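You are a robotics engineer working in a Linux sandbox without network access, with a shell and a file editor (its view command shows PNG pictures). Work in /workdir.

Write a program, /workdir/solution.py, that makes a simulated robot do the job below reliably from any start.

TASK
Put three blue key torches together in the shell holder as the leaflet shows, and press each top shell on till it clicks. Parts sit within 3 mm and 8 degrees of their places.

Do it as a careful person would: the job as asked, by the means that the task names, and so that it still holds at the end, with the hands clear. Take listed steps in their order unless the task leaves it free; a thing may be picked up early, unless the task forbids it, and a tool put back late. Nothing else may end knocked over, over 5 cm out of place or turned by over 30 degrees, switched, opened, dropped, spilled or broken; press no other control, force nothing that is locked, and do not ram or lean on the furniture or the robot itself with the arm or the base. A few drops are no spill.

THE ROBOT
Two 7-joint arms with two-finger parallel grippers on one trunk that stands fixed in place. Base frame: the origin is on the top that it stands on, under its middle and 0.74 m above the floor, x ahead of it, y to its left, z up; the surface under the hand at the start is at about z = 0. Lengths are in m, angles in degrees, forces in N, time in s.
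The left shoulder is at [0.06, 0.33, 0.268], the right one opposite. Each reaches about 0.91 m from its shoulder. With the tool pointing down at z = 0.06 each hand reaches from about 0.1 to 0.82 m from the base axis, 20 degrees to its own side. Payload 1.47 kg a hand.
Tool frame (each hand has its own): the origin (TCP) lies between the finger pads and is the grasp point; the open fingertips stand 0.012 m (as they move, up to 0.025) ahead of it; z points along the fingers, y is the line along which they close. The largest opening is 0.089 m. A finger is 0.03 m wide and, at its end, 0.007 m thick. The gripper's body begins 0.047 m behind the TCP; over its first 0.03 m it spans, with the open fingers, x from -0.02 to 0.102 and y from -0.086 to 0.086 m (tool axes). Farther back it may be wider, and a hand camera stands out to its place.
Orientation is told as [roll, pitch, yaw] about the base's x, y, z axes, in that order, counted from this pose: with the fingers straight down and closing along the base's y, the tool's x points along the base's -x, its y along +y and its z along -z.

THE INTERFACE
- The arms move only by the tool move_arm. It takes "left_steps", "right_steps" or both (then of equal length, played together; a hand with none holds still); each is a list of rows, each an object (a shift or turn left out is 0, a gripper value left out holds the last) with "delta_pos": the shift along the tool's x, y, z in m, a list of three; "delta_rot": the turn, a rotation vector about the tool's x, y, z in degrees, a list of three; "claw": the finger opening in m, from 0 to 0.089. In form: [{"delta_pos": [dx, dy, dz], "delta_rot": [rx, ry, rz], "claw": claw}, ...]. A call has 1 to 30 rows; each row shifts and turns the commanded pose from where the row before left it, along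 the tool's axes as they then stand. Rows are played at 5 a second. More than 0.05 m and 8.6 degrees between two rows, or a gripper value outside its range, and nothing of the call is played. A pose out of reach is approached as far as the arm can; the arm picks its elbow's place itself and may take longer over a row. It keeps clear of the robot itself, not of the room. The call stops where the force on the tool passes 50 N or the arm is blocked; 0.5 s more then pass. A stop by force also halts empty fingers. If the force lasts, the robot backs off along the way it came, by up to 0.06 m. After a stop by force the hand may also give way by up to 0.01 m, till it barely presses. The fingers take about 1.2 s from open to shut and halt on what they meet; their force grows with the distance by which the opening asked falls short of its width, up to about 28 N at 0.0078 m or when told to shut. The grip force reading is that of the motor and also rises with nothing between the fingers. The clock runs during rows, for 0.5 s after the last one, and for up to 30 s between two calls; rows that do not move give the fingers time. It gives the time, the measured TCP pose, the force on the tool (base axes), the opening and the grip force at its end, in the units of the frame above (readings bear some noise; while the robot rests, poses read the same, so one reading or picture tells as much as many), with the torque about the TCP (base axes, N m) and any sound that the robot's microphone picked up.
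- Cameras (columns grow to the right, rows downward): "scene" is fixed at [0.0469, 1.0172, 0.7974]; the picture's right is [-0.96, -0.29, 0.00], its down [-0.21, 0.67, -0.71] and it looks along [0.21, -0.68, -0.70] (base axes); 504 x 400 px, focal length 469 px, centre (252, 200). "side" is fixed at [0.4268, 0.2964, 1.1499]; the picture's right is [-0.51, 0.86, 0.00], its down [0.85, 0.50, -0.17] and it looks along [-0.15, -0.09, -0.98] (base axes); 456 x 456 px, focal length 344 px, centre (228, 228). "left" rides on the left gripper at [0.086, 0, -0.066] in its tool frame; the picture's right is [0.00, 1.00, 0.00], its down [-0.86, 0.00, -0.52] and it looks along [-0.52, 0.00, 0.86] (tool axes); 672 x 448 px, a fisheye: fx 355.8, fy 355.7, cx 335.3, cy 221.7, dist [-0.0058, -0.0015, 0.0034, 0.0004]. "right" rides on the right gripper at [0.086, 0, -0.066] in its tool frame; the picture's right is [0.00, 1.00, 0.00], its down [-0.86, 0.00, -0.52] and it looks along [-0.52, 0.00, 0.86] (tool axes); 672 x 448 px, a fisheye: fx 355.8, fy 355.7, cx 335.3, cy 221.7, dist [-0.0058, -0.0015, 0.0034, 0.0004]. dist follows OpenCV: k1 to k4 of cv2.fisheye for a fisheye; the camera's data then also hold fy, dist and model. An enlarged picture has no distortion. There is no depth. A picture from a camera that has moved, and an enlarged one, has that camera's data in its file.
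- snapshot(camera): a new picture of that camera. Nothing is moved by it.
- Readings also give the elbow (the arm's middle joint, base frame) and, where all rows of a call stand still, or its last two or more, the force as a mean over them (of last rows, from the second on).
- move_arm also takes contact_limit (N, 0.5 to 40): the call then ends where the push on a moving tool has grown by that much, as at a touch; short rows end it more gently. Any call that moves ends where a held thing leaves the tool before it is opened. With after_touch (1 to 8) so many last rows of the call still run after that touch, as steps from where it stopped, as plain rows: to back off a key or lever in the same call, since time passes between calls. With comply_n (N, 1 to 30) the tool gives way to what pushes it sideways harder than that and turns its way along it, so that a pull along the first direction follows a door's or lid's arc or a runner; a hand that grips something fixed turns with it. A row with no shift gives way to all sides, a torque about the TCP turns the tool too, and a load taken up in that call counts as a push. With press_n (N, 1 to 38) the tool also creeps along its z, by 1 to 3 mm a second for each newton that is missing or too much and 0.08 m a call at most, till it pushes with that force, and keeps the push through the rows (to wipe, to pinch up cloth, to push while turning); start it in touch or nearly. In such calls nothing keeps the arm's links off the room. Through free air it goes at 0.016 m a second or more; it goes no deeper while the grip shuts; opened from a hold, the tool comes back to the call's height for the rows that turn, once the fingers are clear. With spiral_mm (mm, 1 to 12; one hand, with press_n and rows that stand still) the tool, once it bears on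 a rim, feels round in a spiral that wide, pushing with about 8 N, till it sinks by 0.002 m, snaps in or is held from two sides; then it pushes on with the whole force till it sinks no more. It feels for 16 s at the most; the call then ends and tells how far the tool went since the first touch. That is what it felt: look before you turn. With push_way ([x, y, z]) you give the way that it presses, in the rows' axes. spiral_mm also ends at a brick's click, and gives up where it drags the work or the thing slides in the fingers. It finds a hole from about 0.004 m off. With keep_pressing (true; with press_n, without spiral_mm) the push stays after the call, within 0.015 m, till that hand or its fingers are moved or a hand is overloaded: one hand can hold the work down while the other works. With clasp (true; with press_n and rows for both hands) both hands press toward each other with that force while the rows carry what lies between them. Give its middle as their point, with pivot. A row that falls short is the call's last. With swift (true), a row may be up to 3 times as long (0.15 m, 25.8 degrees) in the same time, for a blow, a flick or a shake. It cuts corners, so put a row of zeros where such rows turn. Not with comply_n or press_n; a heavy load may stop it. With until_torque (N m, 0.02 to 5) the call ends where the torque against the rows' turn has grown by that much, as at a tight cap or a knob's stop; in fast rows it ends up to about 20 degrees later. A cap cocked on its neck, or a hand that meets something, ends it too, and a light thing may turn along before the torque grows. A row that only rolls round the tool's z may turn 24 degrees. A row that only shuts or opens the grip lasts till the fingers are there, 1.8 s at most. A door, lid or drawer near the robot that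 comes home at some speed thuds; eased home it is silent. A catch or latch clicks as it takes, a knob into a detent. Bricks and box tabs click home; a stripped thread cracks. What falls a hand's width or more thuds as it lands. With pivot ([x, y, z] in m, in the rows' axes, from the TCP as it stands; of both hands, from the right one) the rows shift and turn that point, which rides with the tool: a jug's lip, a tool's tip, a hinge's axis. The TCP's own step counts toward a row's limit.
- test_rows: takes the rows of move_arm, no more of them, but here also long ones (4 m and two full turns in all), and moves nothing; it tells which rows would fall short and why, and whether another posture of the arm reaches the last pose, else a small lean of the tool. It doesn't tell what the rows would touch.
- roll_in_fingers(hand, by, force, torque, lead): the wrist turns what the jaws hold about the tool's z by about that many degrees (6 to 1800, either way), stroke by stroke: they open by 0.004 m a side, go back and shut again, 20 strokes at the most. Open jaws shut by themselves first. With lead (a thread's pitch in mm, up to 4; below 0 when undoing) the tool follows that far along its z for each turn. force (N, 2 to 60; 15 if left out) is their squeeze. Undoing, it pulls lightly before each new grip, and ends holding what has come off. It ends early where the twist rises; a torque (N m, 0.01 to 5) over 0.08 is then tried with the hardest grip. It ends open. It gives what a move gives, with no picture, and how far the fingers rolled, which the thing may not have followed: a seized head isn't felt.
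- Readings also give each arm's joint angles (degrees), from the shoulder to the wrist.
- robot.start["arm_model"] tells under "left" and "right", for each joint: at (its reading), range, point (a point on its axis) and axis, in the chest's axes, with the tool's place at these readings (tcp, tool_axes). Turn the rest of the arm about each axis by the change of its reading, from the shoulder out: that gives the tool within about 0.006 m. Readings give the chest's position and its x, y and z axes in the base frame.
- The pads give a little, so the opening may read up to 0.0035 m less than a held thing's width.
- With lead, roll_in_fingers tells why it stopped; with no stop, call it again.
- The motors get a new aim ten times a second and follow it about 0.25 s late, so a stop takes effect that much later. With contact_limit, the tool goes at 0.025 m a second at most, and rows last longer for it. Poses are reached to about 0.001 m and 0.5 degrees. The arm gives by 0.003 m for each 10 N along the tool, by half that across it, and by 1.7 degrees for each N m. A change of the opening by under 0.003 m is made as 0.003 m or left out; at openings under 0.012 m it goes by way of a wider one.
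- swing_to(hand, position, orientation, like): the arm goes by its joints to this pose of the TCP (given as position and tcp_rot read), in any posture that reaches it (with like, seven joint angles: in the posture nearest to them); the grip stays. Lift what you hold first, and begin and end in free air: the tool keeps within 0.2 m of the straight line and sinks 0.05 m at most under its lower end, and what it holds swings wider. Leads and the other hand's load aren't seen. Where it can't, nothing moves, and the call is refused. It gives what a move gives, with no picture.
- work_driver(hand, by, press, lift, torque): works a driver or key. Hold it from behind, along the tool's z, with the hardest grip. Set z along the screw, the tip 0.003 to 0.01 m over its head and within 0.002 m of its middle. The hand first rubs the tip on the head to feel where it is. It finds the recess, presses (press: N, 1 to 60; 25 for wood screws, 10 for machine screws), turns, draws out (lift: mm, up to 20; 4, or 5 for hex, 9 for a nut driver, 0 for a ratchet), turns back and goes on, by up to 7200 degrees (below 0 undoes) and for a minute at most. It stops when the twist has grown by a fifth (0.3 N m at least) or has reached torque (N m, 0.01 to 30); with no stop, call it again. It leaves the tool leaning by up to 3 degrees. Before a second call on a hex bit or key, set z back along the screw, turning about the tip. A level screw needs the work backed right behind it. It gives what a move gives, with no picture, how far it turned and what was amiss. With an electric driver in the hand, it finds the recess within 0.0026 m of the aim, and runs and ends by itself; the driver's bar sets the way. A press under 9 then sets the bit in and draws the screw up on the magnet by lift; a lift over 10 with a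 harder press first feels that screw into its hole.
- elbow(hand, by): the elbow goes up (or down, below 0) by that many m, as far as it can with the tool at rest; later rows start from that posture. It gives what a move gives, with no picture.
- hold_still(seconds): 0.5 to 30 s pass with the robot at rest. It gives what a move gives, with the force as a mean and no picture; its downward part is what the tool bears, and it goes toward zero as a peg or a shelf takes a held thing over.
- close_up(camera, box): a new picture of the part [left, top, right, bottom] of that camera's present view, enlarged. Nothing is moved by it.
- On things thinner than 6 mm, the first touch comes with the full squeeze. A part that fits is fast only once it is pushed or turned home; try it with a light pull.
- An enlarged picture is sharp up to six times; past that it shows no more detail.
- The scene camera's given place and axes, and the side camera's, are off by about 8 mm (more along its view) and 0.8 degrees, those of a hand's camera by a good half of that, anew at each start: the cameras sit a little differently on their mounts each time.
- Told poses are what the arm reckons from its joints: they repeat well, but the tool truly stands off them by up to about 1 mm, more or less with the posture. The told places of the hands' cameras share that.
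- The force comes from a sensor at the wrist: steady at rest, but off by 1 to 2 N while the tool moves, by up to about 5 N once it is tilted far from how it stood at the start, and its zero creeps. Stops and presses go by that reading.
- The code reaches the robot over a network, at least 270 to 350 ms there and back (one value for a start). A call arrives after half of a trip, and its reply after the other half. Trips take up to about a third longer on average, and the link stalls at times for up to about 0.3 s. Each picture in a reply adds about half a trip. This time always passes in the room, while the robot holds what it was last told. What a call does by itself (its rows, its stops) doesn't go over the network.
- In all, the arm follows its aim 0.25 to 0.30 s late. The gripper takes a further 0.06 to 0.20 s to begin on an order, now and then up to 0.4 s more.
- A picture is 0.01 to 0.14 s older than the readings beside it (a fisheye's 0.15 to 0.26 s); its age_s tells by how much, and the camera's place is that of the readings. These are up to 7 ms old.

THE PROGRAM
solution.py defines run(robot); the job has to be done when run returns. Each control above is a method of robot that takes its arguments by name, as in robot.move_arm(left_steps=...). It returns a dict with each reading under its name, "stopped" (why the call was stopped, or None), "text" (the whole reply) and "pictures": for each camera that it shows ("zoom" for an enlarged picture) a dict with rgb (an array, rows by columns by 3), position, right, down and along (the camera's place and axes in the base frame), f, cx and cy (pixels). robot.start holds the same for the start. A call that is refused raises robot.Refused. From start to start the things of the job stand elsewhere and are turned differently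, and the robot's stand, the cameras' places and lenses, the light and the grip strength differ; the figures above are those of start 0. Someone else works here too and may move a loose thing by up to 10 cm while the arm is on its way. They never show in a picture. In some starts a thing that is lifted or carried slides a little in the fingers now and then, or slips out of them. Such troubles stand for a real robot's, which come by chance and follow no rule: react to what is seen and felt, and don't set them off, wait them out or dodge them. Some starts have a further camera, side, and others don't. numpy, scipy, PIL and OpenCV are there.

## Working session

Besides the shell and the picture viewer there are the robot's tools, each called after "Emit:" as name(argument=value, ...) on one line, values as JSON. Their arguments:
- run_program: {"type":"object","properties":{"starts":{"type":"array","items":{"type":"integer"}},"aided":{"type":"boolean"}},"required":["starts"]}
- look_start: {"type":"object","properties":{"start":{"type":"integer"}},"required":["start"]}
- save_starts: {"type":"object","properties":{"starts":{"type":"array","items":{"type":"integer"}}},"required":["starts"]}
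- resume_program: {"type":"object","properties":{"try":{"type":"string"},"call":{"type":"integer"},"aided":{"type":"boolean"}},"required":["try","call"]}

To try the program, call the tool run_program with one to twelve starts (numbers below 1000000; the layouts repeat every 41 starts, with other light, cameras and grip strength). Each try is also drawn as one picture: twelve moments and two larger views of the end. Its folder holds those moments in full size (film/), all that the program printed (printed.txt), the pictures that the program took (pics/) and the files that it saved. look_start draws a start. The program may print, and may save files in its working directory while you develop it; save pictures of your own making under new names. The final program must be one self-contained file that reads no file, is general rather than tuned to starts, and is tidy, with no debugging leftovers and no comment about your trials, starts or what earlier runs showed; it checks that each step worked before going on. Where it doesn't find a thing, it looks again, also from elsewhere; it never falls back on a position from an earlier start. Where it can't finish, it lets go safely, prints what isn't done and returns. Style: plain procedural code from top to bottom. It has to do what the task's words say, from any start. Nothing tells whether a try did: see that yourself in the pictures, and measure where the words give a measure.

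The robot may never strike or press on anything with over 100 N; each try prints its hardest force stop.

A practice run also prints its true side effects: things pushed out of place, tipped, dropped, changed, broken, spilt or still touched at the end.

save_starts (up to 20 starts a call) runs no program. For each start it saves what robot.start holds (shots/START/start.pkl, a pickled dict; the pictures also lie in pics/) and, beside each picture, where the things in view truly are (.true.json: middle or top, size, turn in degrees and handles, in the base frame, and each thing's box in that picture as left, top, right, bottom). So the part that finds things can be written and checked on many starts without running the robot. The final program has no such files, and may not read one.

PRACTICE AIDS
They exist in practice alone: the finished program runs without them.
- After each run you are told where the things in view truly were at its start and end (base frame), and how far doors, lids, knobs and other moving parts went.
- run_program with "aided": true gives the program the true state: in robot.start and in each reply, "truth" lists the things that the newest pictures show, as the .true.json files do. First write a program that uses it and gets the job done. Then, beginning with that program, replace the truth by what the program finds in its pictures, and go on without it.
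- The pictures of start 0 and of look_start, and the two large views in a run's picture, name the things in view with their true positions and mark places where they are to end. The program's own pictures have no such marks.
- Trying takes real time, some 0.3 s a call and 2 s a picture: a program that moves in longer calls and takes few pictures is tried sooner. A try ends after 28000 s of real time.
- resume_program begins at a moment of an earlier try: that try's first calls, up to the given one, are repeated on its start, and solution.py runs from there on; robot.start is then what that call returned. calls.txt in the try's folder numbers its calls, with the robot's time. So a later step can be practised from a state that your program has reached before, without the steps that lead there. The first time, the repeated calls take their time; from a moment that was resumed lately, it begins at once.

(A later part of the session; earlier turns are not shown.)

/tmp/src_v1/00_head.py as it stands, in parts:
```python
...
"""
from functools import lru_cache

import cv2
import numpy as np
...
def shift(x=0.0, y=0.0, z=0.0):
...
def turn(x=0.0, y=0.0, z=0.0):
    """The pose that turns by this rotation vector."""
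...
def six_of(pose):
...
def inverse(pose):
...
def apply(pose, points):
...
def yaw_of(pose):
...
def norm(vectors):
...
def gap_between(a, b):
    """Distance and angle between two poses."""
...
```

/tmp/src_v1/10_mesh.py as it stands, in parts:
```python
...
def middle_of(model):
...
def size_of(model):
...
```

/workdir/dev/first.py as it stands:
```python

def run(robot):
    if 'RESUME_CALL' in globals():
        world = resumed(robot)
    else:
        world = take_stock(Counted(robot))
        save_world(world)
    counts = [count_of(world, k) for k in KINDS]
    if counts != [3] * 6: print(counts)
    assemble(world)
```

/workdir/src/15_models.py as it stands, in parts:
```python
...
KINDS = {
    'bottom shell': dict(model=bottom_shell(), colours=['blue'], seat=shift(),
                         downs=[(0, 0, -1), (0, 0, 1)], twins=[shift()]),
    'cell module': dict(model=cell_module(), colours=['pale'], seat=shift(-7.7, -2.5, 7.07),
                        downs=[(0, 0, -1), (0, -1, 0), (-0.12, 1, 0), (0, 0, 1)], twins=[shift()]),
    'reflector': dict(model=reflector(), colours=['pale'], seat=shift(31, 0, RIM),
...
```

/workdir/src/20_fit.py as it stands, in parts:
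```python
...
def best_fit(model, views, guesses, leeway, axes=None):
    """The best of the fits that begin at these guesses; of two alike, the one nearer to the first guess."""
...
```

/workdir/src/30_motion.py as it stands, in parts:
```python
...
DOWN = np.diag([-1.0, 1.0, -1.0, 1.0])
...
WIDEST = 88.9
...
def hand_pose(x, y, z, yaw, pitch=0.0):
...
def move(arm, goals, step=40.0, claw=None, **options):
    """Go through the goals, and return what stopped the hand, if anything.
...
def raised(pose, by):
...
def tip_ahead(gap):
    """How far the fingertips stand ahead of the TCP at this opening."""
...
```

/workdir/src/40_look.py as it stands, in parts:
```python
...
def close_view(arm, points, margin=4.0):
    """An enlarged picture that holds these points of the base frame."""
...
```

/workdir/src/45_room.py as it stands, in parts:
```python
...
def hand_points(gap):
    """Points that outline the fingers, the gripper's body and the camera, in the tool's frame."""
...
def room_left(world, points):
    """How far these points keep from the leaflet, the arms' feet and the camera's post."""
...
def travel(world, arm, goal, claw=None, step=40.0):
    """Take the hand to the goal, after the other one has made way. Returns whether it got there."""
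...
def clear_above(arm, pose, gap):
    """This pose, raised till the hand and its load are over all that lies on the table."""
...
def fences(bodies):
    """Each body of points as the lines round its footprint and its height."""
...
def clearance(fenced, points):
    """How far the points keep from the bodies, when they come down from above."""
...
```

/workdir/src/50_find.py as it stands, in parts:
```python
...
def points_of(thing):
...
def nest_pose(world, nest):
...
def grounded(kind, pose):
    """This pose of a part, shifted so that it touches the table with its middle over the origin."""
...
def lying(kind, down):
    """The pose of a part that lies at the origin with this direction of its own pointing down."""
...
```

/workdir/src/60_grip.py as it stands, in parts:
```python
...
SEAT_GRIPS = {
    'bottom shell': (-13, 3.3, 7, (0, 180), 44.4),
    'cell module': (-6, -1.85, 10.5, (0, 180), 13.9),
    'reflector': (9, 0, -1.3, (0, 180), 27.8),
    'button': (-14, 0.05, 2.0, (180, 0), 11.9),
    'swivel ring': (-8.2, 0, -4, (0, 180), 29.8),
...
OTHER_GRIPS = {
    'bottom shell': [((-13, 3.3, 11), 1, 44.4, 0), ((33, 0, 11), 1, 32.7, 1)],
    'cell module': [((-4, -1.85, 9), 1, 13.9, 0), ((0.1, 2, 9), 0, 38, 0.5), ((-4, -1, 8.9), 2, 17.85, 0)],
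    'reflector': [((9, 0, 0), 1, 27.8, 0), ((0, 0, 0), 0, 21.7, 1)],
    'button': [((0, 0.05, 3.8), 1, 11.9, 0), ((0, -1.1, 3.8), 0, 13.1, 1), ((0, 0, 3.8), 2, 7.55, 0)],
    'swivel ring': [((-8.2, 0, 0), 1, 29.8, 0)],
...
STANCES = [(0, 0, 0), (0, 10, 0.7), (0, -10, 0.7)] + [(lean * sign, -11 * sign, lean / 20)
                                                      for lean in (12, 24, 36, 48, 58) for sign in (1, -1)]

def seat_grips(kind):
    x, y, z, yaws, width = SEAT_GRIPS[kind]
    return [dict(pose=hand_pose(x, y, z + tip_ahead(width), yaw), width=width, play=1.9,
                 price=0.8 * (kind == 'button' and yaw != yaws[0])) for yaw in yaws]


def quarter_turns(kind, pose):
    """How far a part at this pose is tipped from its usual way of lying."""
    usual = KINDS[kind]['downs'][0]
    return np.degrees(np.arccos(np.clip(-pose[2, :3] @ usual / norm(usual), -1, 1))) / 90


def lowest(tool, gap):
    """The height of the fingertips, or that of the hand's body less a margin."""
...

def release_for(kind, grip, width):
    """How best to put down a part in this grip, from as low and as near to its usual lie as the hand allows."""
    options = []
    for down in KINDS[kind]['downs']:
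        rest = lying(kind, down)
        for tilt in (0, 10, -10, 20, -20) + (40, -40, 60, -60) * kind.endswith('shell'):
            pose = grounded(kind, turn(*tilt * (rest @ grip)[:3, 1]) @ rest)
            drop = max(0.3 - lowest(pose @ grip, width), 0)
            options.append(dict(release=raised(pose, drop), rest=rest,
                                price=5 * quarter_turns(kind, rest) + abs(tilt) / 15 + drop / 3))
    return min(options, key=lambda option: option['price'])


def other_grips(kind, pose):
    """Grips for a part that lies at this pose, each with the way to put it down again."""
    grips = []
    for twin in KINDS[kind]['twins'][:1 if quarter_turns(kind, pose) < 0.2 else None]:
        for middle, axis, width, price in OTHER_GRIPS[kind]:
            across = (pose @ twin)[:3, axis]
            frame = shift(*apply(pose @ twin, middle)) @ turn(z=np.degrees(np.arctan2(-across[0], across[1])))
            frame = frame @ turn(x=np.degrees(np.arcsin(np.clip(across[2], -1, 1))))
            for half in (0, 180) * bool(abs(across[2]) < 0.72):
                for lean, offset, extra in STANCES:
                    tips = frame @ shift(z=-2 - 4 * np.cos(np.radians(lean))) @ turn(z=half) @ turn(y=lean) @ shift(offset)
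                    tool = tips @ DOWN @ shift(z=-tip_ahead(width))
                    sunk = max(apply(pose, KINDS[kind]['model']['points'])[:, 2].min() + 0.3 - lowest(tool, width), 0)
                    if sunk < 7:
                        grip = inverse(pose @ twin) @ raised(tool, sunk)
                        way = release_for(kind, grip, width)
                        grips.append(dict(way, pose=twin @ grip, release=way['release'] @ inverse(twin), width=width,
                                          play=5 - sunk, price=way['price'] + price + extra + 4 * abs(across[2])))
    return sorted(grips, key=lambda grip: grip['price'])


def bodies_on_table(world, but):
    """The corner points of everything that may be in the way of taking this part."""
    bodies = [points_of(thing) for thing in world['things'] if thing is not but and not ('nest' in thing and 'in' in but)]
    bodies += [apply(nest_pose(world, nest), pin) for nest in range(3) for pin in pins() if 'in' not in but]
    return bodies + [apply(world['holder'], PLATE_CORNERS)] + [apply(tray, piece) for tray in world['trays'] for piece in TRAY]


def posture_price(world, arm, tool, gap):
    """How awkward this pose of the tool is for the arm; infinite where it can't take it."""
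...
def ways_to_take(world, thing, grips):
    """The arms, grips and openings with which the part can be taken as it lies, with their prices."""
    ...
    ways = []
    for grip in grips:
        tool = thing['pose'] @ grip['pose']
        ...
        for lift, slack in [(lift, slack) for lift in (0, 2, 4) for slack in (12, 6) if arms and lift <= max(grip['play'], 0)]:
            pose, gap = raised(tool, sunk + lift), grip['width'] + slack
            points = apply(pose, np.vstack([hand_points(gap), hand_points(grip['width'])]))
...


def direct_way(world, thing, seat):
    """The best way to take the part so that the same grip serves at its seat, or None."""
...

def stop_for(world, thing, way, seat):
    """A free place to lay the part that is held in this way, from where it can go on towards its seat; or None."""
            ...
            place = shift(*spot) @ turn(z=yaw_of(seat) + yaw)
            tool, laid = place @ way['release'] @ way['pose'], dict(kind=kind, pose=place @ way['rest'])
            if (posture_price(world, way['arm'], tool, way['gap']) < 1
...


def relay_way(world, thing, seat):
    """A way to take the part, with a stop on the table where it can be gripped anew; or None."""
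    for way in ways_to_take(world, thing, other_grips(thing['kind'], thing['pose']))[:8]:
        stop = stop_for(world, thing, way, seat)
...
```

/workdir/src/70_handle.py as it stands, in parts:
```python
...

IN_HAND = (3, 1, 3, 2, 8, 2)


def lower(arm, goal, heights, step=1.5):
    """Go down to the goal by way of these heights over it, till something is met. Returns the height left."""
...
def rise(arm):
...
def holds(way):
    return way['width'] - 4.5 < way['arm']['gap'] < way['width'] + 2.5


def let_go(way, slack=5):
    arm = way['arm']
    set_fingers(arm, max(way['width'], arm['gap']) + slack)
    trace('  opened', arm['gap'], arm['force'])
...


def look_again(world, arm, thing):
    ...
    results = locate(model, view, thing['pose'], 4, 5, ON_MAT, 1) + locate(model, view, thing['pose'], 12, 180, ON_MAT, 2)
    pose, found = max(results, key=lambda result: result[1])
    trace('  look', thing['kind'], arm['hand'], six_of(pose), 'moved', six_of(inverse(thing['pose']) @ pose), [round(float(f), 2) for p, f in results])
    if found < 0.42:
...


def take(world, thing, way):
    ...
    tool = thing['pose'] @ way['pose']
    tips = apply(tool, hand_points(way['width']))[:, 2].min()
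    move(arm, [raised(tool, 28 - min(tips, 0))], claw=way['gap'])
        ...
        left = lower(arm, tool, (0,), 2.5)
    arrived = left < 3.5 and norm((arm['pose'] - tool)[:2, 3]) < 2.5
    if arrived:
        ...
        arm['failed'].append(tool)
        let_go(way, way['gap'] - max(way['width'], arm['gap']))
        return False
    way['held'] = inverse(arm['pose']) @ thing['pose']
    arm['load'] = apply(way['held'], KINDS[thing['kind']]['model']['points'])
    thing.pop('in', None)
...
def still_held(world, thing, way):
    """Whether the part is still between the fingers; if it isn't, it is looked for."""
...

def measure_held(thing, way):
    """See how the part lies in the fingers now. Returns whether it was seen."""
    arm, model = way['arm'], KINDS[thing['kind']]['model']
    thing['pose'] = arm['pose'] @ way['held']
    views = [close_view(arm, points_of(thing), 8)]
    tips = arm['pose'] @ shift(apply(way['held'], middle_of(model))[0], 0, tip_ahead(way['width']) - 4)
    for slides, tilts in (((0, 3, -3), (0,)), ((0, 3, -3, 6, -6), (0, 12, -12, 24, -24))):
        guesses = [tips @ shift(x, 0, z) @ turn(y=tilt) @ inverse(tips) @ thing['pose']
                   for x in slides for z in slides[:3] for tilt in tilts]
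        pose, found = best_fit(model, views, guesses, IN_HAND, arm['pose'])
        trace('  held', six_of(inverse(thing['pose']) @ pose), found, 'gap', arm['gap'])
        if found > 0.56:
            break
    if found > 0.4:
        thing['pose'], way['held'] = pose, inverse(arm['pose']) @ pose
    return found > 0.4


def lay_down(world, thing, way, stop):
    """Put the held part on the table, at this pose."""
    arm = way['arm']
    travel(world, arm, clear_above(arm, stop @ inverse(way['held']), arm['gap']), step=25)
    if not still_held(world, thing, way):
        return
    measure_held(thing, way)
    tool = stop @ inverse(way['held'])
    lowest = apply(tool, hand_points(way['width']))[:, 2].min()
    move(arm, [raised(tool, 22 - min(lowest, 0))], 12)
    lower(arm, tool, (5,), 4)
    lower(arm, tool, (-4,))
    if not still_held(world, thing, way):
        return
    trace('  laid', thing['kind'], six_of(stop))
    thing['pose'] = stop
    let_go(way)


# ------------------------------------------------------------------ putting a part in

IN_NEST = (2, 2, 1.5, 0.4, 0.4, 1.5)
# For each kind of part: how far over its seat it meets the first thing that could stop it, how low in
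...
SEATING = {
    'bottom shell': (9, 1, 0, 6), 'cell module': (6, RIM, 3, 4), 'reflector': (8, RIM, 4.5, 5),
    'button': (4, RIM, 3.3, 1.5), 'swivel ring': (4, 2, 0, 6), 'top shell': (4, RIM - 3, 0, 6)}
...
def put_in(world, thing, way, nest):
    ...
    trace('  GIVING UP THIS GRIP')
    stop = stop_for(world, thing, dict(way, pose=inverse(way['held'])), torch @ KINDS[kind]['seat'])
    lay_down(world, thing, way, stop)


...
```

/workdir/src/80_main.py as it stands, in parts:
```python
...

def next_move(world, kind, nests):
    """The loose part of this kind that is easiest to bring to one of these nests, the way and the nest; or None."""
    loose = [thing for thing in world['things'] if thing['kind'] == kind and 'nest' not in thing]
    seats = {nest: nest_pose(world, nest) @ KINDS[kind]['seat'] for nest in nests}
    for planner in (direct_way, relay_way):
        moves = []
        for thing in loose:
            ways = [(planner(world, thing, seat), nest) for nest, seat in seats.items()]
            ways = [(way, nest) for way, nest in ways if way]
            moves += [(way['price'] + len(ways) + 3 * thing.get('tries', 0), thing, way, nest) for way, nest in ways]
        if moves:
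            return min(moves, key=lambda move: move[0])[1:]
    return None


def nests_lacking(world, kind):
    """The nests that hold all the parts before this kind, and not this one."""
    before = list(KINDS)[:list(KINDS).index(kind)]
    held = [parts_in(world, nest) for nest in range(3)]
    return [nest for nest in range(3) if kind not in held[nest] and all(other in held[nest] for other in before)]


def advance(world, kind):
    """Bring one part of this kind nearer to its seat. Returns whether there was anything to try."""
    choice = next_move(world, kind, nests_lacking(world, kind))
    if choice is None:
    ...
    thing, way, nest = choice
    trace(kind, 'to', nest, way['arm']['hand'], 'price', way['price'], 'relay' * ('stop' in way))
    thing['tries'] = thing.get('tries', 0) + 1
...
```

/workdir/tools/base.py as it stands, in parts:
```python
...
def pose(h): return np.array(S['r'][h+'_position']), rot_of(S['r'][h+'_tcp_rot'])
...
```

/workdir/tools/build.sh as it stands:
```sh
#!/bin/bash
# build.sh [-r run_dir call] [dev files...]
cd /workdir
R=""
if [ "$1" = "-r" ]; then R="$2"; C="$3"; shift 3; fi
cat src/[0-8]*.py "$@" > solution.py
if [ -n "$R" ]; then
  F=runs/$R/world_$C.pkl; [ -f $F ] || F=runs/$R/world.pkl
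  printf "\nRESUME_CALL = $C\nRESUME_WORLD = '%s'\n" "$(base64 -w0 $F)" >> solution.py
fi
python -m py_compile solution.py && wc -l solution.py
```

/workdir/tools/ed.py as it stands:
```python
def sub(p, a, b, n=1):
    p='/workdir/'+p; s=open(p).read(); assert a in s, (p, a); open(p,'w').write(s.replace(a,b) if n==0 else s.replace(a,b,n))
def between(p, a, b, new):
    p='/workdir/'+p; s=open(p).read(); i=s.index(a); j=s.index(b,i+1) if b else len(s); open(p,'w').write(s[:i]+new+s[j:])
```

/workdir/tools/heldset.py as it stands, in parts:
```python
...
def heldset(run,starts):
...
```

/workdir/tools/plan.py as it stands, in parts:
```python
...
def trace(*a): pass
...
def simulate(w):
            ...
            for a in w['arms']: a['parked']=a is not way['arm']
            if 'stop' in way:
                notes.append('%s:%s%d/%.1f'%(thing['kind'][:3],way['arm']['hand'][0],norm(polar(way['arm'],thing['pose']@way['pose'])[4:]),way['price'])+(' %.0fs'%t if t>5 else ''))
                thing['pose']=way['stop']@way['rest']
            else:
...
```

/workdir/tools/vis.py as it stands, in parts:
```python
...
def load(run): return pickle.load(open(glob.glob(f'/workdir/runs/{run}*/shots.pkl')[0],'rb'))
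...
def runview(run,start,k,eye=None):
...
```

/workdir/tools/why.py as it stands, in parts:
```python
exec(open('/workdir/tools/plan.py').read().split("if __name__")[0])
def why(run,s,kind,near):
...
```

```bash
cd /workdir; cat > /tmp/e2.py <<'EOF'
exec(open('/workdir/tools/ed.py').read())
between('src/60_grip.py', 'def seat_grips', 'def quarter_turns', '''def seat_grips(kind):
    """The ring lies aslant on the table, so it has a grip that leans as much."""
    x, y, z, yaws, width = SEAT_GRIPS[kind]
    return [dict(pose=shift(x, y, z) @ turn(y=lean) @ hand_pose(0, 0, tip_ahead(width), yaw), width=width, span=width,
                 play=2.2, price=0.8 * (kind == 'button' and yaw != yaws[0]) + lean / 20)
            for yaw in yaws for lean in (0, 6)[:1 + (kind == 'swivel ring')]]


''')
between('src/60_grip.py', 'def release_for', 'def bodies_on_table', '''def release_for(kind, grip, width):
    """The tool's pose that puts down a part in this grip as low and as near to its usual lie as can be, and its lie."""
    options = []
    for down in KINDS[kind]['downs']:
        rest = lying(kind, down)
        for tilt in (0, 10, -10, 20, -20) + (40, -40, 60, -60) * kind.endswith('shell'):
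            tool = grounded(kind, turn(*tilt * (rest @ grip)[:3, 1]) @ rest) @ grip
            drop = max(0.3 - lowest(tool, width), 0)
            options.append(dict(release=raised(tool, drop), rest=rest,
                                price=5 * quarter_turns(kind, rest) + abs(tilt) / 15 + drop / 3))
    return min(options, key=lambda option: option['price'])


def span_of(kind, pose, tool, width):
    """How wide the fingers must be to come down on both sides of a part at this pose."""
    model = KINDS[kind]['model']
    ends = apply(pose, model['points'])[model['edges']]
    part = np.vstack([ends[:, 0] * share + ends[:, 1] * (1 - share) for share in np.linspace(0, 1, 7)])
    fingers = apply(tool, hand_points(width))
    along = np.cross(tool[:3, 1], [0, 0, 1])
    reach = fingers[fingers[:, 2] < max(part[:, 2].max(), fingers[:, 2].min()) + 3] @ along
    between = part[(part @ along > reach.min() - 2) & (part @ along < reach.max() + 2)]
    return np.max(2 * np.abs((between - tool[:3, 3]) @ tool[:3, 1]), initial=width)


def other_grips(kind, pose, skews=(0,)):
    """Grips for a part that lies at this pose, each with the way to put it down again.

    A grip that begins askew turns the part as the fingers close.
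    """
    grips, floor = [], apply(pose, KINDS[kind]['model']['points'])[:, 2].min()
    for twin in KINDS[kind]['twins'][:1 if quarter_turns(kind, pose) < 0.2 else None]:
        for point, axis, width, price in OTHER_GRIPS[kind]:
            across, middle = (pose @ twin)[:3, axis], apply(pose @ twin, point)
            frame = turn(z=np.degrees(np.arctan2(-across[0], across[1])))
            frame = shift(*middle) @ frame @ turn(x=np.degrees(np.arcsin(np.clip(across[2], -1, 1))))
            for half, (lean, offset, extra) in product((0, 180) * bool(abs(across[2]) < 0.72), STANCES):
                tips = frame @ shift(z=-2 - 4 * np.cos(np.radians(lean))) @ turn(z=half) @ turn(y=lean) @ shift(offset)
                square = tips @ DOWN @ shift(z=-tip_ahead(width))
                sunk = max(floor + 0.3 - lowest(square, width), 0)
                way = release_for(kind, inverse(pose @ twin) @ raised(square, sunk), width)
                for skew in skews * bool(sunk < 7):
                    tool = shift(*middle) @ turn(z=skew) @ shift(*-middle) @ raised(square, sunk)
                    grips.append(dict(way, pose=inverse(pose) @ tool, width=width, span=span_of(kind, pose, tool, width),
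                                      play=5 - sunk, price=way['price'] + price + extra + 4 * abs(across[2]) + abs(skew) / 15))
    return sorted((grip for grip in grips if grip['span'] < WIDEST - 12), key=lambda grip: grip['price'])


''')
sub('src/60_grip.py', "pose, gap = raised(tool, sunk + lift), grip['width'] + slack", "pose, gap = raised(tool, sunk + lift), grip['span'] + slack")
sub('src/60_grip.py', "place @ way['release'] @ way['pose'], dict", "place @ way['release'], dict")
between('src/60_grip.py', '\n\ndef relay_way', None, '')
sub('src/00_head.py', "from functools import lru_cache\n", "from functools import lru_cache\nfrom itertools import product\n")
between('src/80_main.py', 'def next_move', 'def nests_lacking', '''def next_move(world, kind, nests):
    """The loose part of this kind that is easiest to bring to one of these nests, the way and the nest; or None.

    Where no grip serves at both ends, the way has a stop on the table.
    """
    loose = [thing for thing in world['things'] if thing['kind'] == kind and 'nest' not in thing]
    seats = {nest: nest_pose(world, nest) @ KINDS[kind]['seat'] for nest in nests}
    moves = []
    for thing in loose:
        ways = [(direct_way(world, thing, seat), nest) for nest, seat in seats.items()]
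        ways = [(way, nest) for way, nest in ways if way]
        moves += [(way['price'] + len(ways) + 3 * thing.get('tries', 0), thing, way, nest) for way, nest in ways]
    if moves:
        return min(moves, key=lambda move: move[0])[1:]
    for skews in ((0,), (20, -20, 40, -40)):
        relays = [(way['price'] + 3 * thing.get('tries', 0), thing, way) for thing in loose
                  for way in ways_to_take(world, thing, other_grips(kind, thing['pose'], skews))[:8]]
        for (_, thing, way), nest in product(sorted(relays, key=lambda relay: relay[0]), nests):
            stop = stop_for(world, thing, way, seats[nest])
            if stop is not None:
                return thing, dict(way, stop=stop), nest
    return None


''')
sub('tools/plan.py', "way['price'])+(' %.0fs'", "way['price'])+('<%.0f>'%(way['span']-way['width']) if way['span']>way['width']+2 else '')+(' %.0fs'")
EOF
python /tmp/e2.py; (python tools/plan.py 0 > /tmp/p0.txt 2>&1 &  python tools/plan.py 1 > /tmp/p1.txt 2>&1; wait); sort -n /tmp/p0.txt /tmp/p1.txt
```

```text
2 cel:l12/0.7 ref:l12/0.7 ref:l24/1.2 but:l24/1.2
3 bot:l12/0.6 bot:l24/1.2 cel:l24/1.7 (ref 4.3) ref:l0/0.0 ref:r0/0.5 top:l36/7.3<19>
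4 (bot 3.3) cel:l36/2.4<8> ref:l0/0.0 but:l24/1.2 but:r24/1.2 swi:l36/2.4 top:l1/3.8
5 ref:l36/1.8
6 cel:l36/2.7<8> but:l24/1.3 but:l36/1.8
7 ref:l24/1.2 but:l12/0.6
8 bot:l24/1.2 but:r0/0.0 swi:r24/2.0 (top 3.8)
9 bot:l36/1.8 cel:l24/1.7<8> ref:r36/3.1 but:l24/2.3 but:l58/6.3
10 (bot 3.9) bot:l24/1.2 ref:l48/4.2 but:l12/1.1 top:r24/1.3
11 bot:l12/0.6 cel:r12/0.6<8> ref:r27/3.2 (but 4.0) top:r12/2.2
12 ref:l12/0.6 ref:r27/3.2 but:l24/1.7 but:r0/3.5 but:l36/6.4 top:l12/0.7
13 (bot 5.0) cel:l24/1.7<8> cel:l24/1.4 ref:l0/0.0 ref:l24/1.2 but:l24/1.3 top:r12/0.9
14 bot:l24/1.2 but:r0/0.0 but:l0/0.6 but:l24/1.2 top:r58/9.3<15>
15 ref:l0/0.0 but:l24/1.2
16 (bot 3.5) (ref 3.2) but:l12/1.6
17 cel:l24/1.2 cel:l24/1.7 ref:l12/0.6 but:l36/1.9 but:r12/2.1
18 swi:l12/0.9 swi:l24/1.7 swi:l24/2.1
```

```bash
cd /workdir; grep -h -B3 -A8 "pressed" runs/020_start5/log.txt | sed 's/  */ /g; s/\[ /[/g' | cut -c1-170 | head -50; python - <<'EOF'
import json,glob
j=json.load(open('/workdir/shots/2/pics/000_scene.true.json'))
j=j if isinstance(j,list) else j.get('things',j)
seen=set()
for t in j:
    if t['name'] not in seen: print({k:v for k,v in t.items() if k!='box'})
    seen.add(t['name'])
EOF
```

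```text
 lower 5.5 [0.25 -0.04 5.33] [0.21 0.03 0.17] [0.1 -0.4 0.4] 44.4
 lower -3 [0.35 0.26 1.53] [0.21 -0.07 0.17] [0.5 -0.1 0.4] 44.4
 left top shell 1.53 spare 0 nudge (0, 0)
 pressed 12 [0.5 0.1 0.3 -0.2 0.3 -0.1] [-0.8 0.81 11.51] chest axes: 
 opened 49.5 [0.26 -0.56 0.46]
 lower -4 [0.04 0.15 1.33] [0.06 -0.06 -0.24] [0.5 -0.3 1.1] 0.0
 pressed 32 [-0.1 0.09 1.9 -0.1 0.4 -0.1 ] [-3.1 0.57 27.65] heard: snap
[104] check top shell [-1. 2.16 1.02 0.03 -0.2 -0.22] 0.75 
=== saved at call 424 cpu 157.66
top shell to 1 left price 0.0 
[105] look top shell left [502.08 62.92 -15.29 0.89 0.11 0.24] moved [0.68 -1. -0.32 0.01 -0.06 0.04] [0.74, 0.74, 0.15]
 lower 5 [-0.44 0.05 5.03] [0.11 0.21 0.04] [0.3 -0.2 0.3] 56.1
 lower -9 [-0.24 0.35 -1.97] [0.21 -0.19 0.05] [-0.2 0. 2.1] 56.1
 gripped 0.13 43.5 16.7 [0.11 0.03 1.89] [0.36 -0.35 1.53]
[106] held [0.21 -1.02 -0.87 -5.6 0.01 -0.32] 0.68 gap 42.0
--
 lower 5.5 [-0.04 0.12 5.82] [0.19 0.34 -0.11] [0.2 -0.4 0.5] 42.0
 lower -3 [-0.24 -0.18 1.82] [0.19 0.24 -0.1 ] [0.4 0.1 0.9] 42.0
 left top shell 1.82 spare 0 nudge (0, 0)
 pressed 12 [1. -0.33 0.64 -0.3 0.1 -0.01] [-0.32 -0.77 11.47] chest axes: 
 opened 49.5 [0.13 -0.28 0.62]
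 lower -4 [0.07 -0.6 1.16] [-0.09 -0.03 -0.24] [0.6 -0.2 0.7] 0.0
 pressed 32 [0.2 0.29 1.7 0.2 0.1 0.1 ] [-3.05 -0.77 27.87] heard: snap
[108] check top shell [-1.22 0.81 0.81 0.05 -0.15 -0.06] 0.77 
=== saved at call 451 cpu 162.97
top shell to 2 left price 1.0 
[109] look top shell left [610.24 85.66 -15.6 0.42 0.37 88.28] moved [0.55 -0.95 -0.29 -0.78 0.1 0.07] [0.77, 0.77, 0.15]
 lower 5 [0.49 0.56 4.78] [0.11 -0.08 -0.12] [0.3 0.1 0.5] 56.4
 lower -9 [0.49 -0.04 -2.12] [0.11 -0.08 -0.12] [-0.2 -0.1 1.4] 56.4
 gripped 0.03 44.4 21.7 [0.24 -0.43 0.64] [-0.71 0.26 -0.02]
[110] held [-0.59 0.58 0.2 -0.67 -0.45 -0.69] 0.67 gap 44.4
--
 lower 5.5 [-0.01 0.33 5.46] [0. 0.05 0.05] [0.8 -0.1 0.1] 44.4
 lower -3 [0.09 0.33 2.36] [0. -0.05 0.05] [-0.2 -0.2 0.9] 44.4
 left top shell 2.36 spare 0 nudge (0, 0)
 pressed 12 [0. -0.1 0.3 -0.1 -0.2 0.1] [-2.15 -0.46 11.12] chest axes: 
 opened 49.5 [0.22 -0.27 0.48]
 lower -4 [0.31 -0.11 1.77] [-0.06 0.12 0.15] [0.4 -0.2 0.6] 0.0
 pressed 32 [-0.4 0.2 1.5 0.3 -0.1 0.1] [-3.65 -1.6 27.41] heard: snap
[112] check top shell [-2.58 0.77 3.16 -0.33 -0.31 -1.48] 0.69 BAD
[113] [114] check top shell [-1.8 0.76 1.56 -2.56 1.34 -1.96] 0.69 
=== saved at call 482 cpu 169.82
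{'name': 'bottom shell', 'centre': [0.194, 0.549, 0.01], 'size': [0.088, 0.044, 0.019], 'yaw': -15.0, 'tilt': 0, 'foot_top_z': [0.0, 0.019]}
{'name': 'cell module', 'centre': [0.233, 0.451, 0.009], 'size': [0.038, 0.018, 0.018], 'yaw': 100.0, 'tilt': 0, 'foot_top_z': [0.0, 0.018]}
{'name': 'lamp reflector', 'centre': [0.331, 0.197, 0.011], 'size': [0.022, 0.028, 0.028], 'yaw': 171.0, 'tilt': 162, 'foot_top_z': [-0.007, 0.03]}
{'name': 'large button', 'centre': [0.47, 0.545, 0.004], 'size': [0.013, 0.012, 0.008], 'yaw': -46.0, 'tilt': 0, 'foot_top_z': [0.0, 0.008]}
{'name': 'swivel ring', 'centre': [0.186, 0.199, 0.013], 'size': [0.047, 0.03, 0.008], 'yaw': -19.0, 'tilt': 0, 'foot_top_z': [0.009, 0.017]}
{'name': 'top shell', 'centre': [0.424, -0.025, 0.008], 'size': [0.088, 0.044, 0.016], 'yaw': 159.0, 'tilt': 0, 'foot_top_z': [0.0, 0.016]}
```

```bash
cd /workdir; cat > /tmp/e3.py <<'EOF'
exec(open('/workdir/tools/ed.py').read())
f='src/70_handle.py'
sub(f, "IN_HAND = (3, 1, 3, 2, 8, 2)\n\n\n", "\n")
sub(f, "way['arm']['gap'] < way['width'] + 2.5", "way['arm']['gap'] < way['span'] + 2.5")
sub(f, "max(way['width'], arm['gap']) + slack", "max(way['span'], arm['gap']) + slack")
sub(f, "    pose, found = max(results, key=lambda result: result[1])\n    trace('  look'",
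       "    pose, found = max(results, key=lambda result: result[1] + 0.05 * (result is results[0]))\n    trace('  look'")
between(f, "    tips = apply(tool, hand_points(way['width']))", "    arrived = left", '''    move(arm, [raised(tool, 28)], claw=way['gap'])
    left = lower(arm, tool, (14, 5), 4)
    if lowest(tool, way['width']) < 3.5 and left < 6.5:
        # So near the mat, its height is felt.
        over = lowest(tool, arm['gap']) - points_of(thing)[:, 2].min()
        left = lower(arm, tool, (-9,), 2) + over
        move(arm, [raised(tool, left)])
    elif left < 6.5:
        left = lower(arm, tool, (0,), 2.5)
''')
sub(f, "let_go(way, way['gap'] - max(way['width'], arm['gap']))", "let_go(way, way['gap'] - max(way['span'], arm['gap']))")
sub(f, "    way['held'] = inverse(arm['pose']) @ thing['pose']\n", "    way.update(taken=arm['pose'], held=inverse(arm['pose']) @ thing['pose'])\n")
between(f, "def measure_held", "# ------------------------------------------------------------------ putting", '''def measure_held(thing, way):
    """See how the part lies in the fingers now. Returns whether it was seen.

    Along the line of sight, a small part's place is hardly told by the picture.
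    """
    arm, model = way['arm'], KINDS[thing['kind']]['model']
    thing['pose'] = arm['pose'] @ way['held']
    views = [close_view(arm, points_of(thing), 8)]
    tips = shift(apply(way['held'], middle_of(model))[0], 0, tip_ahead(way['width']) - 4)
    x, _, z = (tips - arm['eye'])[:3, 3]
    axes = arm['pose'] @ tips @ turn(y=np.degrees(np.arctan2(x, z)))
    for slides, tilts in (((0, 2, -2, 4, -4), (0,)), ((0, 2.5, -2.5, 5, -5, 8, -8), (0, 12, -12, 24, -24))):
        guesses = [axes @ shift(x) @ turn(y=tilt) @ inverse(axes) @ thing['pose'] for x in slides for tilt in tilts]
        pose, found = best_fit(model, views, guesses, (3, 1, size_of(model) ** 2 / 500, 2, 8, 2), axes)
        trace('  held', six_of(inverse(thing['pose']) @ pose), found, 'gap', arm['gap'])
        if found > 0.56:
            break
    if found > 0.4:
        thing['pose'], way['held'] = pose, inverse(arm['pose']) @ pose
    return found > 0.4


def lay_down(world, thing, way, seat):
    """Put the held part on a free place of the table, or else back where it was taken."""
    arm = way['arm']
    for seats in ([seat], [seat], [], [], None):
        stop = None if seats is None else stop_for(world, thing, way, seats)
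        if stop is None and seats is not None:
            continue
        tool = way['taken'] if stop is None else stop @ way['release']
        if travel(world, arm, clear_above(arm, tool, arm['gap']), step=25):
            if not move(arm, [raised(tool, 30)], 12) and lower(arm, tool, (12,), 4) < 14:
                lower(arm, tool, (-6,), 2)
        if not still_held(world, thing, way):
            return
        if stop is None or gap_between(arm['pose'], tool)[0] < 10:
            trace('  laid', thing['kind'], six_of(thing['pose']))
            if stop is not None:
                thing['pose'] = stop @ way['rest']
            let_go(way)
            return
        trace('  STOP FAILED')
        arm['failed'] += [tool, tool]
        rise(arm)


''')
sub(f, '''    stop = stop_for(world, thing, dict(way, pose=inverse(way['held'])), torch @ KINDS[kind]['seat'])
    lay_down(world, thing, way, stop)
''', '''    way.update(release_for(kind, inverse(way['held']), way['width']))
    lay_down(world, thing, way, torch @ KINDS[kind]['seat'])
''')
f='src/60_grip.py'
between(f, 'def stop_for', None, '''def stop_for(world, thing, way, seats):
    """A free place to lay the part that is held in this way, from where it can go on towards the seats; or None."""
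    kind, tipped = thing['kind'], quarter_turns(thing['kind'], way['rest'])
    spots = np.stack(np.meshgrid(np.arange(130, 500, 20.0), np.arange(-300, 700, 20.0), [0]), -1).reshape(-1, 1, 3)
    others = dict(world, things=[other for other in world['things'] if other is not thing])
    fenced = fences(bodies_on_table(others, {}))
    room = np.minimum(clearance(fenced, spots), room_left(world, spots) - 70)
    spots = spots[room > size_of(KINDS[kind]['model']) + 20, 0]
    spots = spots[np.argsort(sum(norm(spots - pose[:3, 3]) for pose in [thing['pose']] + seats))]
    righting = [grip for grip in other_grips(kind, way['rest']) if quarter_turns(kind, grip['rest']) < tipped - 0.3
                ][:6] if tipped > 0.2 else []
    for spot, yaw in product(spots[::3], (0, 45, -45, 90, -90, 135, -135, 180)):
        place = shift(*spot) @ turn(z=yaw_of(world['holder']) + yaw)
        tool, laid = place @ way['release'], dict(kind=kind, pose=place @ way['rest'])
        if (posture_price(world, way['arm'], tool, way['gap']) < 1
                and clearance(fenced, apply(tool, hand_points(way['gap']))) > 3):
            onward = [next(iter(ways_to_take(others, laid, righting)), None) if righting else direct_way(others, laid, seat)
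                      for seat in seats]
            if all(step and step['price'] < (righting[0]['price'] if righting else 0) + 1.6 for step in onward):
                return place
    return None
''')
f='src/80_main.py'
sub(f, '''            stop = stop_for(world, thing, way, seats[nest])
            if stop is not None:
                return thing, dict(way, stop=stop), nest
''', '''            if stop_for(world, thing, way, [seats[nest]]) is not None:
                return thing, way, nest
''')
sub(f, "'relay' * ('stop' in way))", "'relay' * ('release' in way))")
sub(f, '''        if 'stop' in way:
            lay_down(world, thing, way, way['stop'])''', '''        if 'release' in way:
            lay_down(world, thing, way, nest_pose(world, nest) @ KINDS[kind]['seat'])''')
sub('tools/plan.py', "if 'stop' in way:", "if 'release' in way:")
sub('tools/plan.py', "thing['pose']=way['stop']@way['rest']", "thing['pose']=stop_for(w,thing,way,[nest_pose(w,nest)@KINDS[kind]['seat']])@way['rest']")
EOF
python /tmp/e3.py; cat tools/heldset.py
```

```text
exec(open('/workdir/tools/vis.py').read())
import re,time
def heldset(run,starts):
    out=[]
    for s in starts:
        kind=None
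        for l in open(f'/workdir/runs/{run}_start{s}/log.txt'):
            m=re.match(r'(?:\[\d+\] )*(\w[\w ]*) to \d (left|right) price (.*)',l)
            if m: kind=m.group(1); relay='relay' in l
            ks=re.findall(r'\[(\d+)\] ',l)
            if '  held' in l and ks and not relay: out.append((s,int(ks[-1]),kind,float(re.search(r'\] ([\d.]+) gap',l).group(1))))
    return out
```

```bash
cd /workdir; cat > /tmp/t.py <<'EOF'
exec(open('/workdir/tools/heldset.py').read())
lines=[]
def trace(*a): lines.append(a)
for s,k,kind,f0 in heldset('020',[2,3,4,5,6]):
    if kind not in ('button','reflector','swivel ring') and f0>0.62: continue
    v=runview('020',s,k); arm=v['arm']
    def close_view(*a): return v
    best=None
    for g in seat_grips(kind)[::2 if kind=='swivel ring' else 1]:
        th=dict(kind=kind); way=dict(g,arm=arm,held=inverse(g['pose'])); lines.clear()
        measure_held(th,way)
        r=(lines[-1][2],six_of(g['pose']@way['held']),len(lines))
        if best is None or r[0]>best[0]: best=r
    if max(abs(best[1][:3]).max(),abs(best[1][3:]).max()/5)>0.9 or best[0]<0.6: print(s,k,kind[:4],f0 and round(f0,2),round(best[0],2),best[1].round(1),best[2])
EOF
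python /tmp/t.py
```

```text
2 46 bott 0.57 0.57 [ 0.2  2.   3.3  6.4  1.9 -0.9] 1
2 48 bott 0.6 0.6 [ 0.2  1.9  3.3  6.3  1.9 -0.9] 1
2 122 butt 0.72 0.74 [-0.7 -0.1 -1.   0.2 -0.4 -0.5] 1
2 124 butt 0.83 0.82 [-1.4 -0.1 -1.9  0.1 -0.2 -0.1] 1
2 134 swiv 0.72 0.72 [ 1.1  0.2  0.5  0.  -0.3  0.9] 1
3 75 refl 0.82 0.82 [ 0.2  0.2  0.9  0.  -0.2 -0.5] 1
3 97 swiv 0.73 0.73 [-1.2  0.   0.3 -0.3  0.   0.5] 1
4 69 refl 0.83 0.83 [ 0.4  0.   1.2  0.  -0.3 -0.4] 1
5 67 refl 0.81 0.81 [-0.1  0.1  1.  -1.4 -0.8 -0.6] 1
6 57 bott 0.6 0.6 [ 0.6  0.4  0.  -0.1 -0.4  0. ] 1
```

```bash
cd /workdir; python - <<'EOF'
exec(open('/workdir/tools/ed.py').read())
sub('src/70_handle.py', "'bottom shell': (9, 1, 0, 6)", "'bottom shell': (9, 1, 3, 6)")
EOF
tools/build.sh dev/log.py dev/first.py
```

```text
1703 solution.py
```

Emit:
run_program(starts=[3,4,11,12,14])

```text
start 3: the program ran to its end; ended at 1310 s after 636 calls; force stops 0; side effects: none; picture: runs/026_start3/film.png
truly, at the start (base frame, m): bottom shell middle [0.183, 0.261, 0.01], turned 128.0 degrees; cell module middle [0.156, 0.442, 0.009], turned -55.0 degrees; lamp reflector middle [0.265, 0.273, 0.012], turned 79.0 degrees; large button middle [0.499, 0.422, 0.004], turned -62.0 degrees; swivel ring middle [0.304, 0.072, 0.013], turned -3.0 degrees; bottom shell middle [0.083, 0.513, 0.01], turned -93.0 degrees; cell module middle [0.285, 0.639, 0.009], turned -95.0 degrees; lamp reflector middle [0.132, 0.129, 0.012], turned -134.0 degrees; large button middle [0.479, 0.618, 0.004], turned -82.0 degrees; swivel ring middle [0.301, 0.016, 0.013], turned -3.0 degrees; bottom shell middle [0.433, 0.53, 0.01], turned 57.0 degrees; cell module middle [0.251, 0.544, 0.009], turned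 -15.0 degrees; lamp reflector middle [0.158, -0.121, 0.012], turned 87.0 degrees; large button middle [0.294, 0.568, 0.004], turned 95.0 degrees; swivel ring middle [0.299, -0.04, 0.013], turned -3.0 degrees; top shell middle [0.483, 0.346, 0.008], turned 73.0 degrees
truly, at the end (base frame, m): bottom shell middle [0.383, 0.353, 0.018], turned -1.0 degrees; lamp reflector middle [0.414, 0.349, 0.024], turned -1.0 degrees; large button middle [0.391, 0.366, 0.024], turned -40.0 degrees; swivel ring middle [0.322, 0.351, 0.024], turned 1.0 degrees; bottom shell middle [0.383, 0.273, 0.018], turned 0.0 degrees; cell module middle [0.376, 0.188, 0.024], turned 1.0 degrees; lamp reflector middle [0.414, 0.27, 0.024], turned 0.0 degrees; large button middle [0.391, 0.286, 0.024], turned -37.0 degrees; swivel ring middle [0.322, 0.271, 0.024], turned 2.0 degrees; bottom shell middle [0.383, 0.194, 0.018], turned 0.0 degrees; cell module middle [0.376, 0.268, 0.024], turned -1.0 degrees; lamp reflector middle [0.414, 0.191, 0.024], turned 1.0 degrees; large button middle [0.391, 0.207, 0.024], turned -38.0 degrees; swivel ring middle [0.323, 0.19, 0.024], turned 3.0 degrees; top shell middle [0.383, 0.353, 0.032], turned -1.0 degrees; top shell middle [0.383, 0.273, 0.032], turned 0.0 degrees

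start 4: the program ran to its end; ended at 1384 s after 660 calls; force stops 0; side effects: none; picture: runs/026_start4/film.png
truly, at the start (base frame, m): bottom shell middle [0.427, 0.195, 0.01], turned 102.0 degrees; cell module middle [0.273, 0.562, 0.009], turned 128.0 degrees; lamp reflector middle [0.202, 0.225, 0.011], turned 165.0 degrees; large button middle [0.196, 0.277, 0.004], turned 32.0 degrees; swivel ring middle [0.113, -0.07, 0.013], turned -2.0 degrees; bottom shell middle [0.335, 0.408, 0.01], turned 23.0 degrees; cell module middle [0.051, 0.438, 0.009], turned 116.0 degrees; lamp reflector middle [0.275, -0.087, 0.012], turned -145.0 degrees; large button middle [0.175, 0.322, 0.004], turned -17.0 degrees; swivel ring middle [0.111, -0.126, 0.013], turned -2.0 degrees; bottom shell middle [0.402, 0.599, 0.01], turned 46.0 degrees; cell module middle [0.193, 0.507, 0.009], turned 41.0 degrees; lamp reflector middle [0.086, 0.061, 0.012], turned -9.0 degrees; large button middle [0.357, 0.334, 0.004], turned 19.0 degrees; swivel ring middle [0.109, -0.182, 0.013], turned -2.0 degrees; top shell middle [0.434, 0.019, 0.008], turned -93.0 degrees
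truly, at the end (base frame, m): bottom shell middle [0.333, 0.204, 0.018], turned 1.0 degrees; cell module middle [0.326, 0.038, 0.024], turned 0.0 degrees; lamp reflector middle [0.364, 0.041, 0.024], turned 1.0 degrees; large button middle [0.341, 0.216, 0.024], turned -38.0 degrees; swivel ring middle [0.273, 0.041, 0.024], turned 2.0 degrees; bottom shell middle [0.333, 0.044, 0.018], turned 0.0 degrees; cell module middle [0.326, 0.198, 0.024], turned 1.0 degrees; lamp reflector middle [0.364, 0.121, 0.024], turned 1.0 degrees; large button middle [0.341, 0.136, 0.024], turned -38.0 degrees; swivel ring middle [0.272, 0.12, 0.024], turned 3.0 degrees; bottom shell middle [0.333, 0.124, 0.018], turned 0.0 degrees; cell module middle [0.326, 0.118, 0.024], turned 0.0 degrees; lamp reflector middle [0.364, 0.201, 0.024], turned -1.0 degrees; large button middle [0.341, 0.057, 0.024], turned -39.0 degrees; swivel ring middle [0.272, 0.202, 0.024], turned -1.0 degrees; top shell middle [0.333, 0.204, 0.032], turned 0.0 degrees

start 11: the program ran to its end; ended at 1626 s after 601 calls; force stops 0; side effects: none; picture: runs/026_start11/film.png
truly, at the start (base frame, m): bottom shell middle [0.234, 0.467, 0.01], turned 72.0 degrees; cell module middle [0.183, 0.171, 0.009], turned -156.0 degrees; lamp reflector middle [0.151, 0.012, 0.012], turned 23.0 degrees; large button middle [0.187, -0.038, 0.004], turned 169.0 degrees; swivel ring middle [0.247, -0.209, 0.013], turned 15.0 degrees; bottom shell middle [0.305, 0.283, 0.01], turned 116.0 degrees; cell module middle [0.436, 0.127, 0.009], turned -21.0 degrees; lamp reflector middle [0.065, -0.063, 0.012], turned 89.0 degrees; large button middle [0.428, -0.041, 0.004], turned -126.0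 degrees; swivel ring middle [0.262, -0.263, 0.013], turned 15.0 degrees; bottom shell middle [0.333, 0.462, 0.01], turned 170.0 degrees; cell module middle [0.393, 0.207, 0.009], turned 120.0 degrees; lamp reflector middle [0.379, -0.143, 0.012], turned 13.0 degrees; large button middle [0.2, 0.012, 0.004], turned -117.0 degrees; swivel ring middle [0.276, -0.317, 0.013], turned 15.0 degrees; top shell middle [0.051, -0.163, 0.008], turned -97.0 degrees
truly, at the end (base frame, m): bottom shell middle [0.335, 0.103, 0.018], turned 0.0 degrees; cell module middle [0.327, 0.097, 0.024], turned 0.0 degrees; lamp reflector middle [0.365, 0.019, 0.024], turned 1.0 degrees; large button middle [0.341, -0.044, 0.024], turned -39.0 degrees; swivel ring middle [0.247, -0.209, 0.013], turned 15.0 degrees; bottom shell middle [0.333, -0.057, 0.018], turned -1.0 degrees; cell module middle [0.326, 0.017, 0.024], turned 0.0 degrees; lamp reflector middle [0.065, -0.063, 0.012], turned 89.0 degrees; large button middle [0.428, -0.041, 0.004], turned -126.0 degrees; swivel ring middle [0.273, 0.021, 0.024], turned 0.0 degrees; bottom shell middle [0.334, 0.023, 0.018], turned 0.0 degrees; cell module middle [0.325, -0.062, 0.024], turned -1.0 degrees; lamp reflector middle [0.365, -0.06, 0.024], turned -1.0 degrees; large button middle [0.342, 0.036, 0.024], turned -39.0 degrees; swivel ring middle [0.272, -0.059, 0.024], turned 5.0 degrees; top shell middle [0.051, -0.163, 0.008], turned -97.0 degrees
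Not done: torch 3 lacks its reflector, button, swivel ring, top shell.

start 12: the program ran to its end; ended at 1101 s after 502 calls; force stops 0; side effects: none; picture: runs/026_start12/film.png
truly, at the start (base frame, m): bottom shell middle [0.292, 0.316, 0.01], turned -19.0 degrees; cell module middle [0.383, 0.472, 0.009], turned 39.0 degrees; lamp reflector middle [0.093, 0.001, 0.011], turned 86.0 degrees; large button middle [0.453, 0.059, 0.004], turned 74.0 degrees; swivel ring middle [0.276, -0.064, 0.013], turned -1.0 degrees; bottom shell middle [0.288, 0.452, 0.01], turned -66.0 degrees; cell module middle [0.209, 0.559, 0.009], turned -120.0 degrees; lamp reflector middle [0.173, 0.181, 0.012], turned -108.0 degrees; large button middle [0.203, 0.391, 0.004], turned -164.0 degrees; swivel ring middle [0.275, -0.12, 0.013], turned -1.0 degrees; bottom shell middle [0.411, 0.531, 0.01], turned -3.0 degrees; cell module middle [0.438, 0.233, 0.009], turned -135.0 degrees; lamp reflector middle [0.148, -0.038, 0.012], turned 24.0 degrees; swivel ring middle [0.274, -0.176, 0.013], turned -1.0 degrees; top shell middle [0.155, -0.194, 0.008], turned -109.0 degrees; top shell middle [0.458, -0.199, 0.008], turned 175.0 degrees
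truly, at the end (base frame, m): bottom shell middle [0.335, 0.204, 0.018], turned 0.0 degrees; cell module middle [0.326, 0.037, 0.024], turned 0.0 degrees; lamp reflector middle [0.365, 0.2, 0.024], turned 2.0 degrees; large button middle [0.341, 0.136, 0.024], turned -39.0 degrees; swivel ring middle [0.276, -0.064, 0.013], turned -1.0 degrees; bottom shell middle [0.334, 0.043, 0.018], turned 0.0 degrees; lamp reflector middle [0.365, 0.12, 0.024], turned -1.0 degrees; large button middle [0.341, 0.056, 0.024], turned -39.0 degrees; swivel ring middle [0.273, 0.121, 0.024], turned 2.0 degrees; bottom shell middle [0.333, 0.123, 0.018], turned -1.0 degrees; cell module middle [0.327, 0.198, 0.024], turned 0.0 degrees; lamp reflector middle [0.365, 0.04, 0.024], turned 0.0 degrees; swivel ring middle [0.273, 0.04, 0.024], turned 2.0 degrees; top shell middle [0.155, -0.194, 0.008], turned -109.0 degrees; top shell middle [0.334, 0.043, 0.032], turned 0.0 degrees; top shell middle [0.333, 0.123, 0.032], turned -1.0 degrees
Not done: torch 3 lacks its button, swivel ring, top shell.

start 14: the program ran to its end; ended at 1298 s after 592 calls; force stops 0; side effects: none; picture: runs/026_start14/film.png
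truly, at the start (base frame, m): bottom shell middle [0.157, 0.232, 0.01], turned 114.0 degrees; cell module middle [0.182, 0.06, 0.009], turned 114.0 degrees; lamp reflector middle [0.211, -0.085, 0.012], turned 77.0 degrees; large button middle [0.453, 0.411, 0.004], turned -168.0 degrees; swivel ring middle [0.263, -0.145, 0.013], turned 10.0 degrees; bottom shell middle [0.534, 0.382, 0.01], turned -65.0 degrees; cell module middle [0.36, 0.275, 0.009], turned 164.0 degrees; lamp reflector middle [0.484, 0.024, 0.012], turned -9.0 degrees; large button middle [0.221, 0.268, 0.004], turned -144.0 degrees; swivel ring middle [0.273, -0.2, 0.013], turned 10.0 degrees; bottom shell middle [0.355, 0.385, 0.01], turned 35.0 degrees; cell module middle [0.498, 0.137, 0.009], turned -105.0 degrees; lamp reflector middle [0.272, -0.077, 0.012], turned -5.0 degrees; large button middle [0.254, 0.159, 0.004], turned 174.0 degrees; swivel ring middle [0.282, -0.255, 0.013], turned 10.0 degrees; top shell middle [0.465, -0.114, 0.008], turned -145.0 degrees
truly, at the end (base frame, m): bottom shell middle [0.383, 0.153, 0.018], turned -1.0 degrees; cell module middle [0.375, 0.068, 0.024], turned 0.0 degrees; lamp reflector middle [0.414, 0.07, 0.024], turned -1.0 degrees; large button middle [0.391, 0.086, 0.024], turned -40.0 degrees; swivel ring middle [0.322, 0.151, 0.024], turned 2.0 degrees; bottom shell middle [0.383, 0.073, 0.018], turned -1.0 degrees; cell module middle [0.375, -0.012, 0.024], turned 1.0 degrees; lamp reflector middle [0.414, -0.009, 0.024], turned 2.0 degrees; large button middle [0.391, 0.166, 0.024], turned -39.0 degrees; swivel ring middle [0.322, 0.071, 0.024], turned 6.0 degrees; bottom shell middle [0.383, -0.006, 0.018], turned 1.0 degrees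; cell module middle [0.375, 0.148, 0.024], turned -1.0 degrees; lamp reflector middle [0.414, 0.15, 0.024], turned -1.0 degrees; swivel ring middle [0.322, -0.009, 0.024], turned 1.0 degrees; top shell middle [0.383, -0.006, 0.032], turned 0.0 degrees; top shell middle [0.383, 0.073, 0.032], turned -1.0 degrees
```

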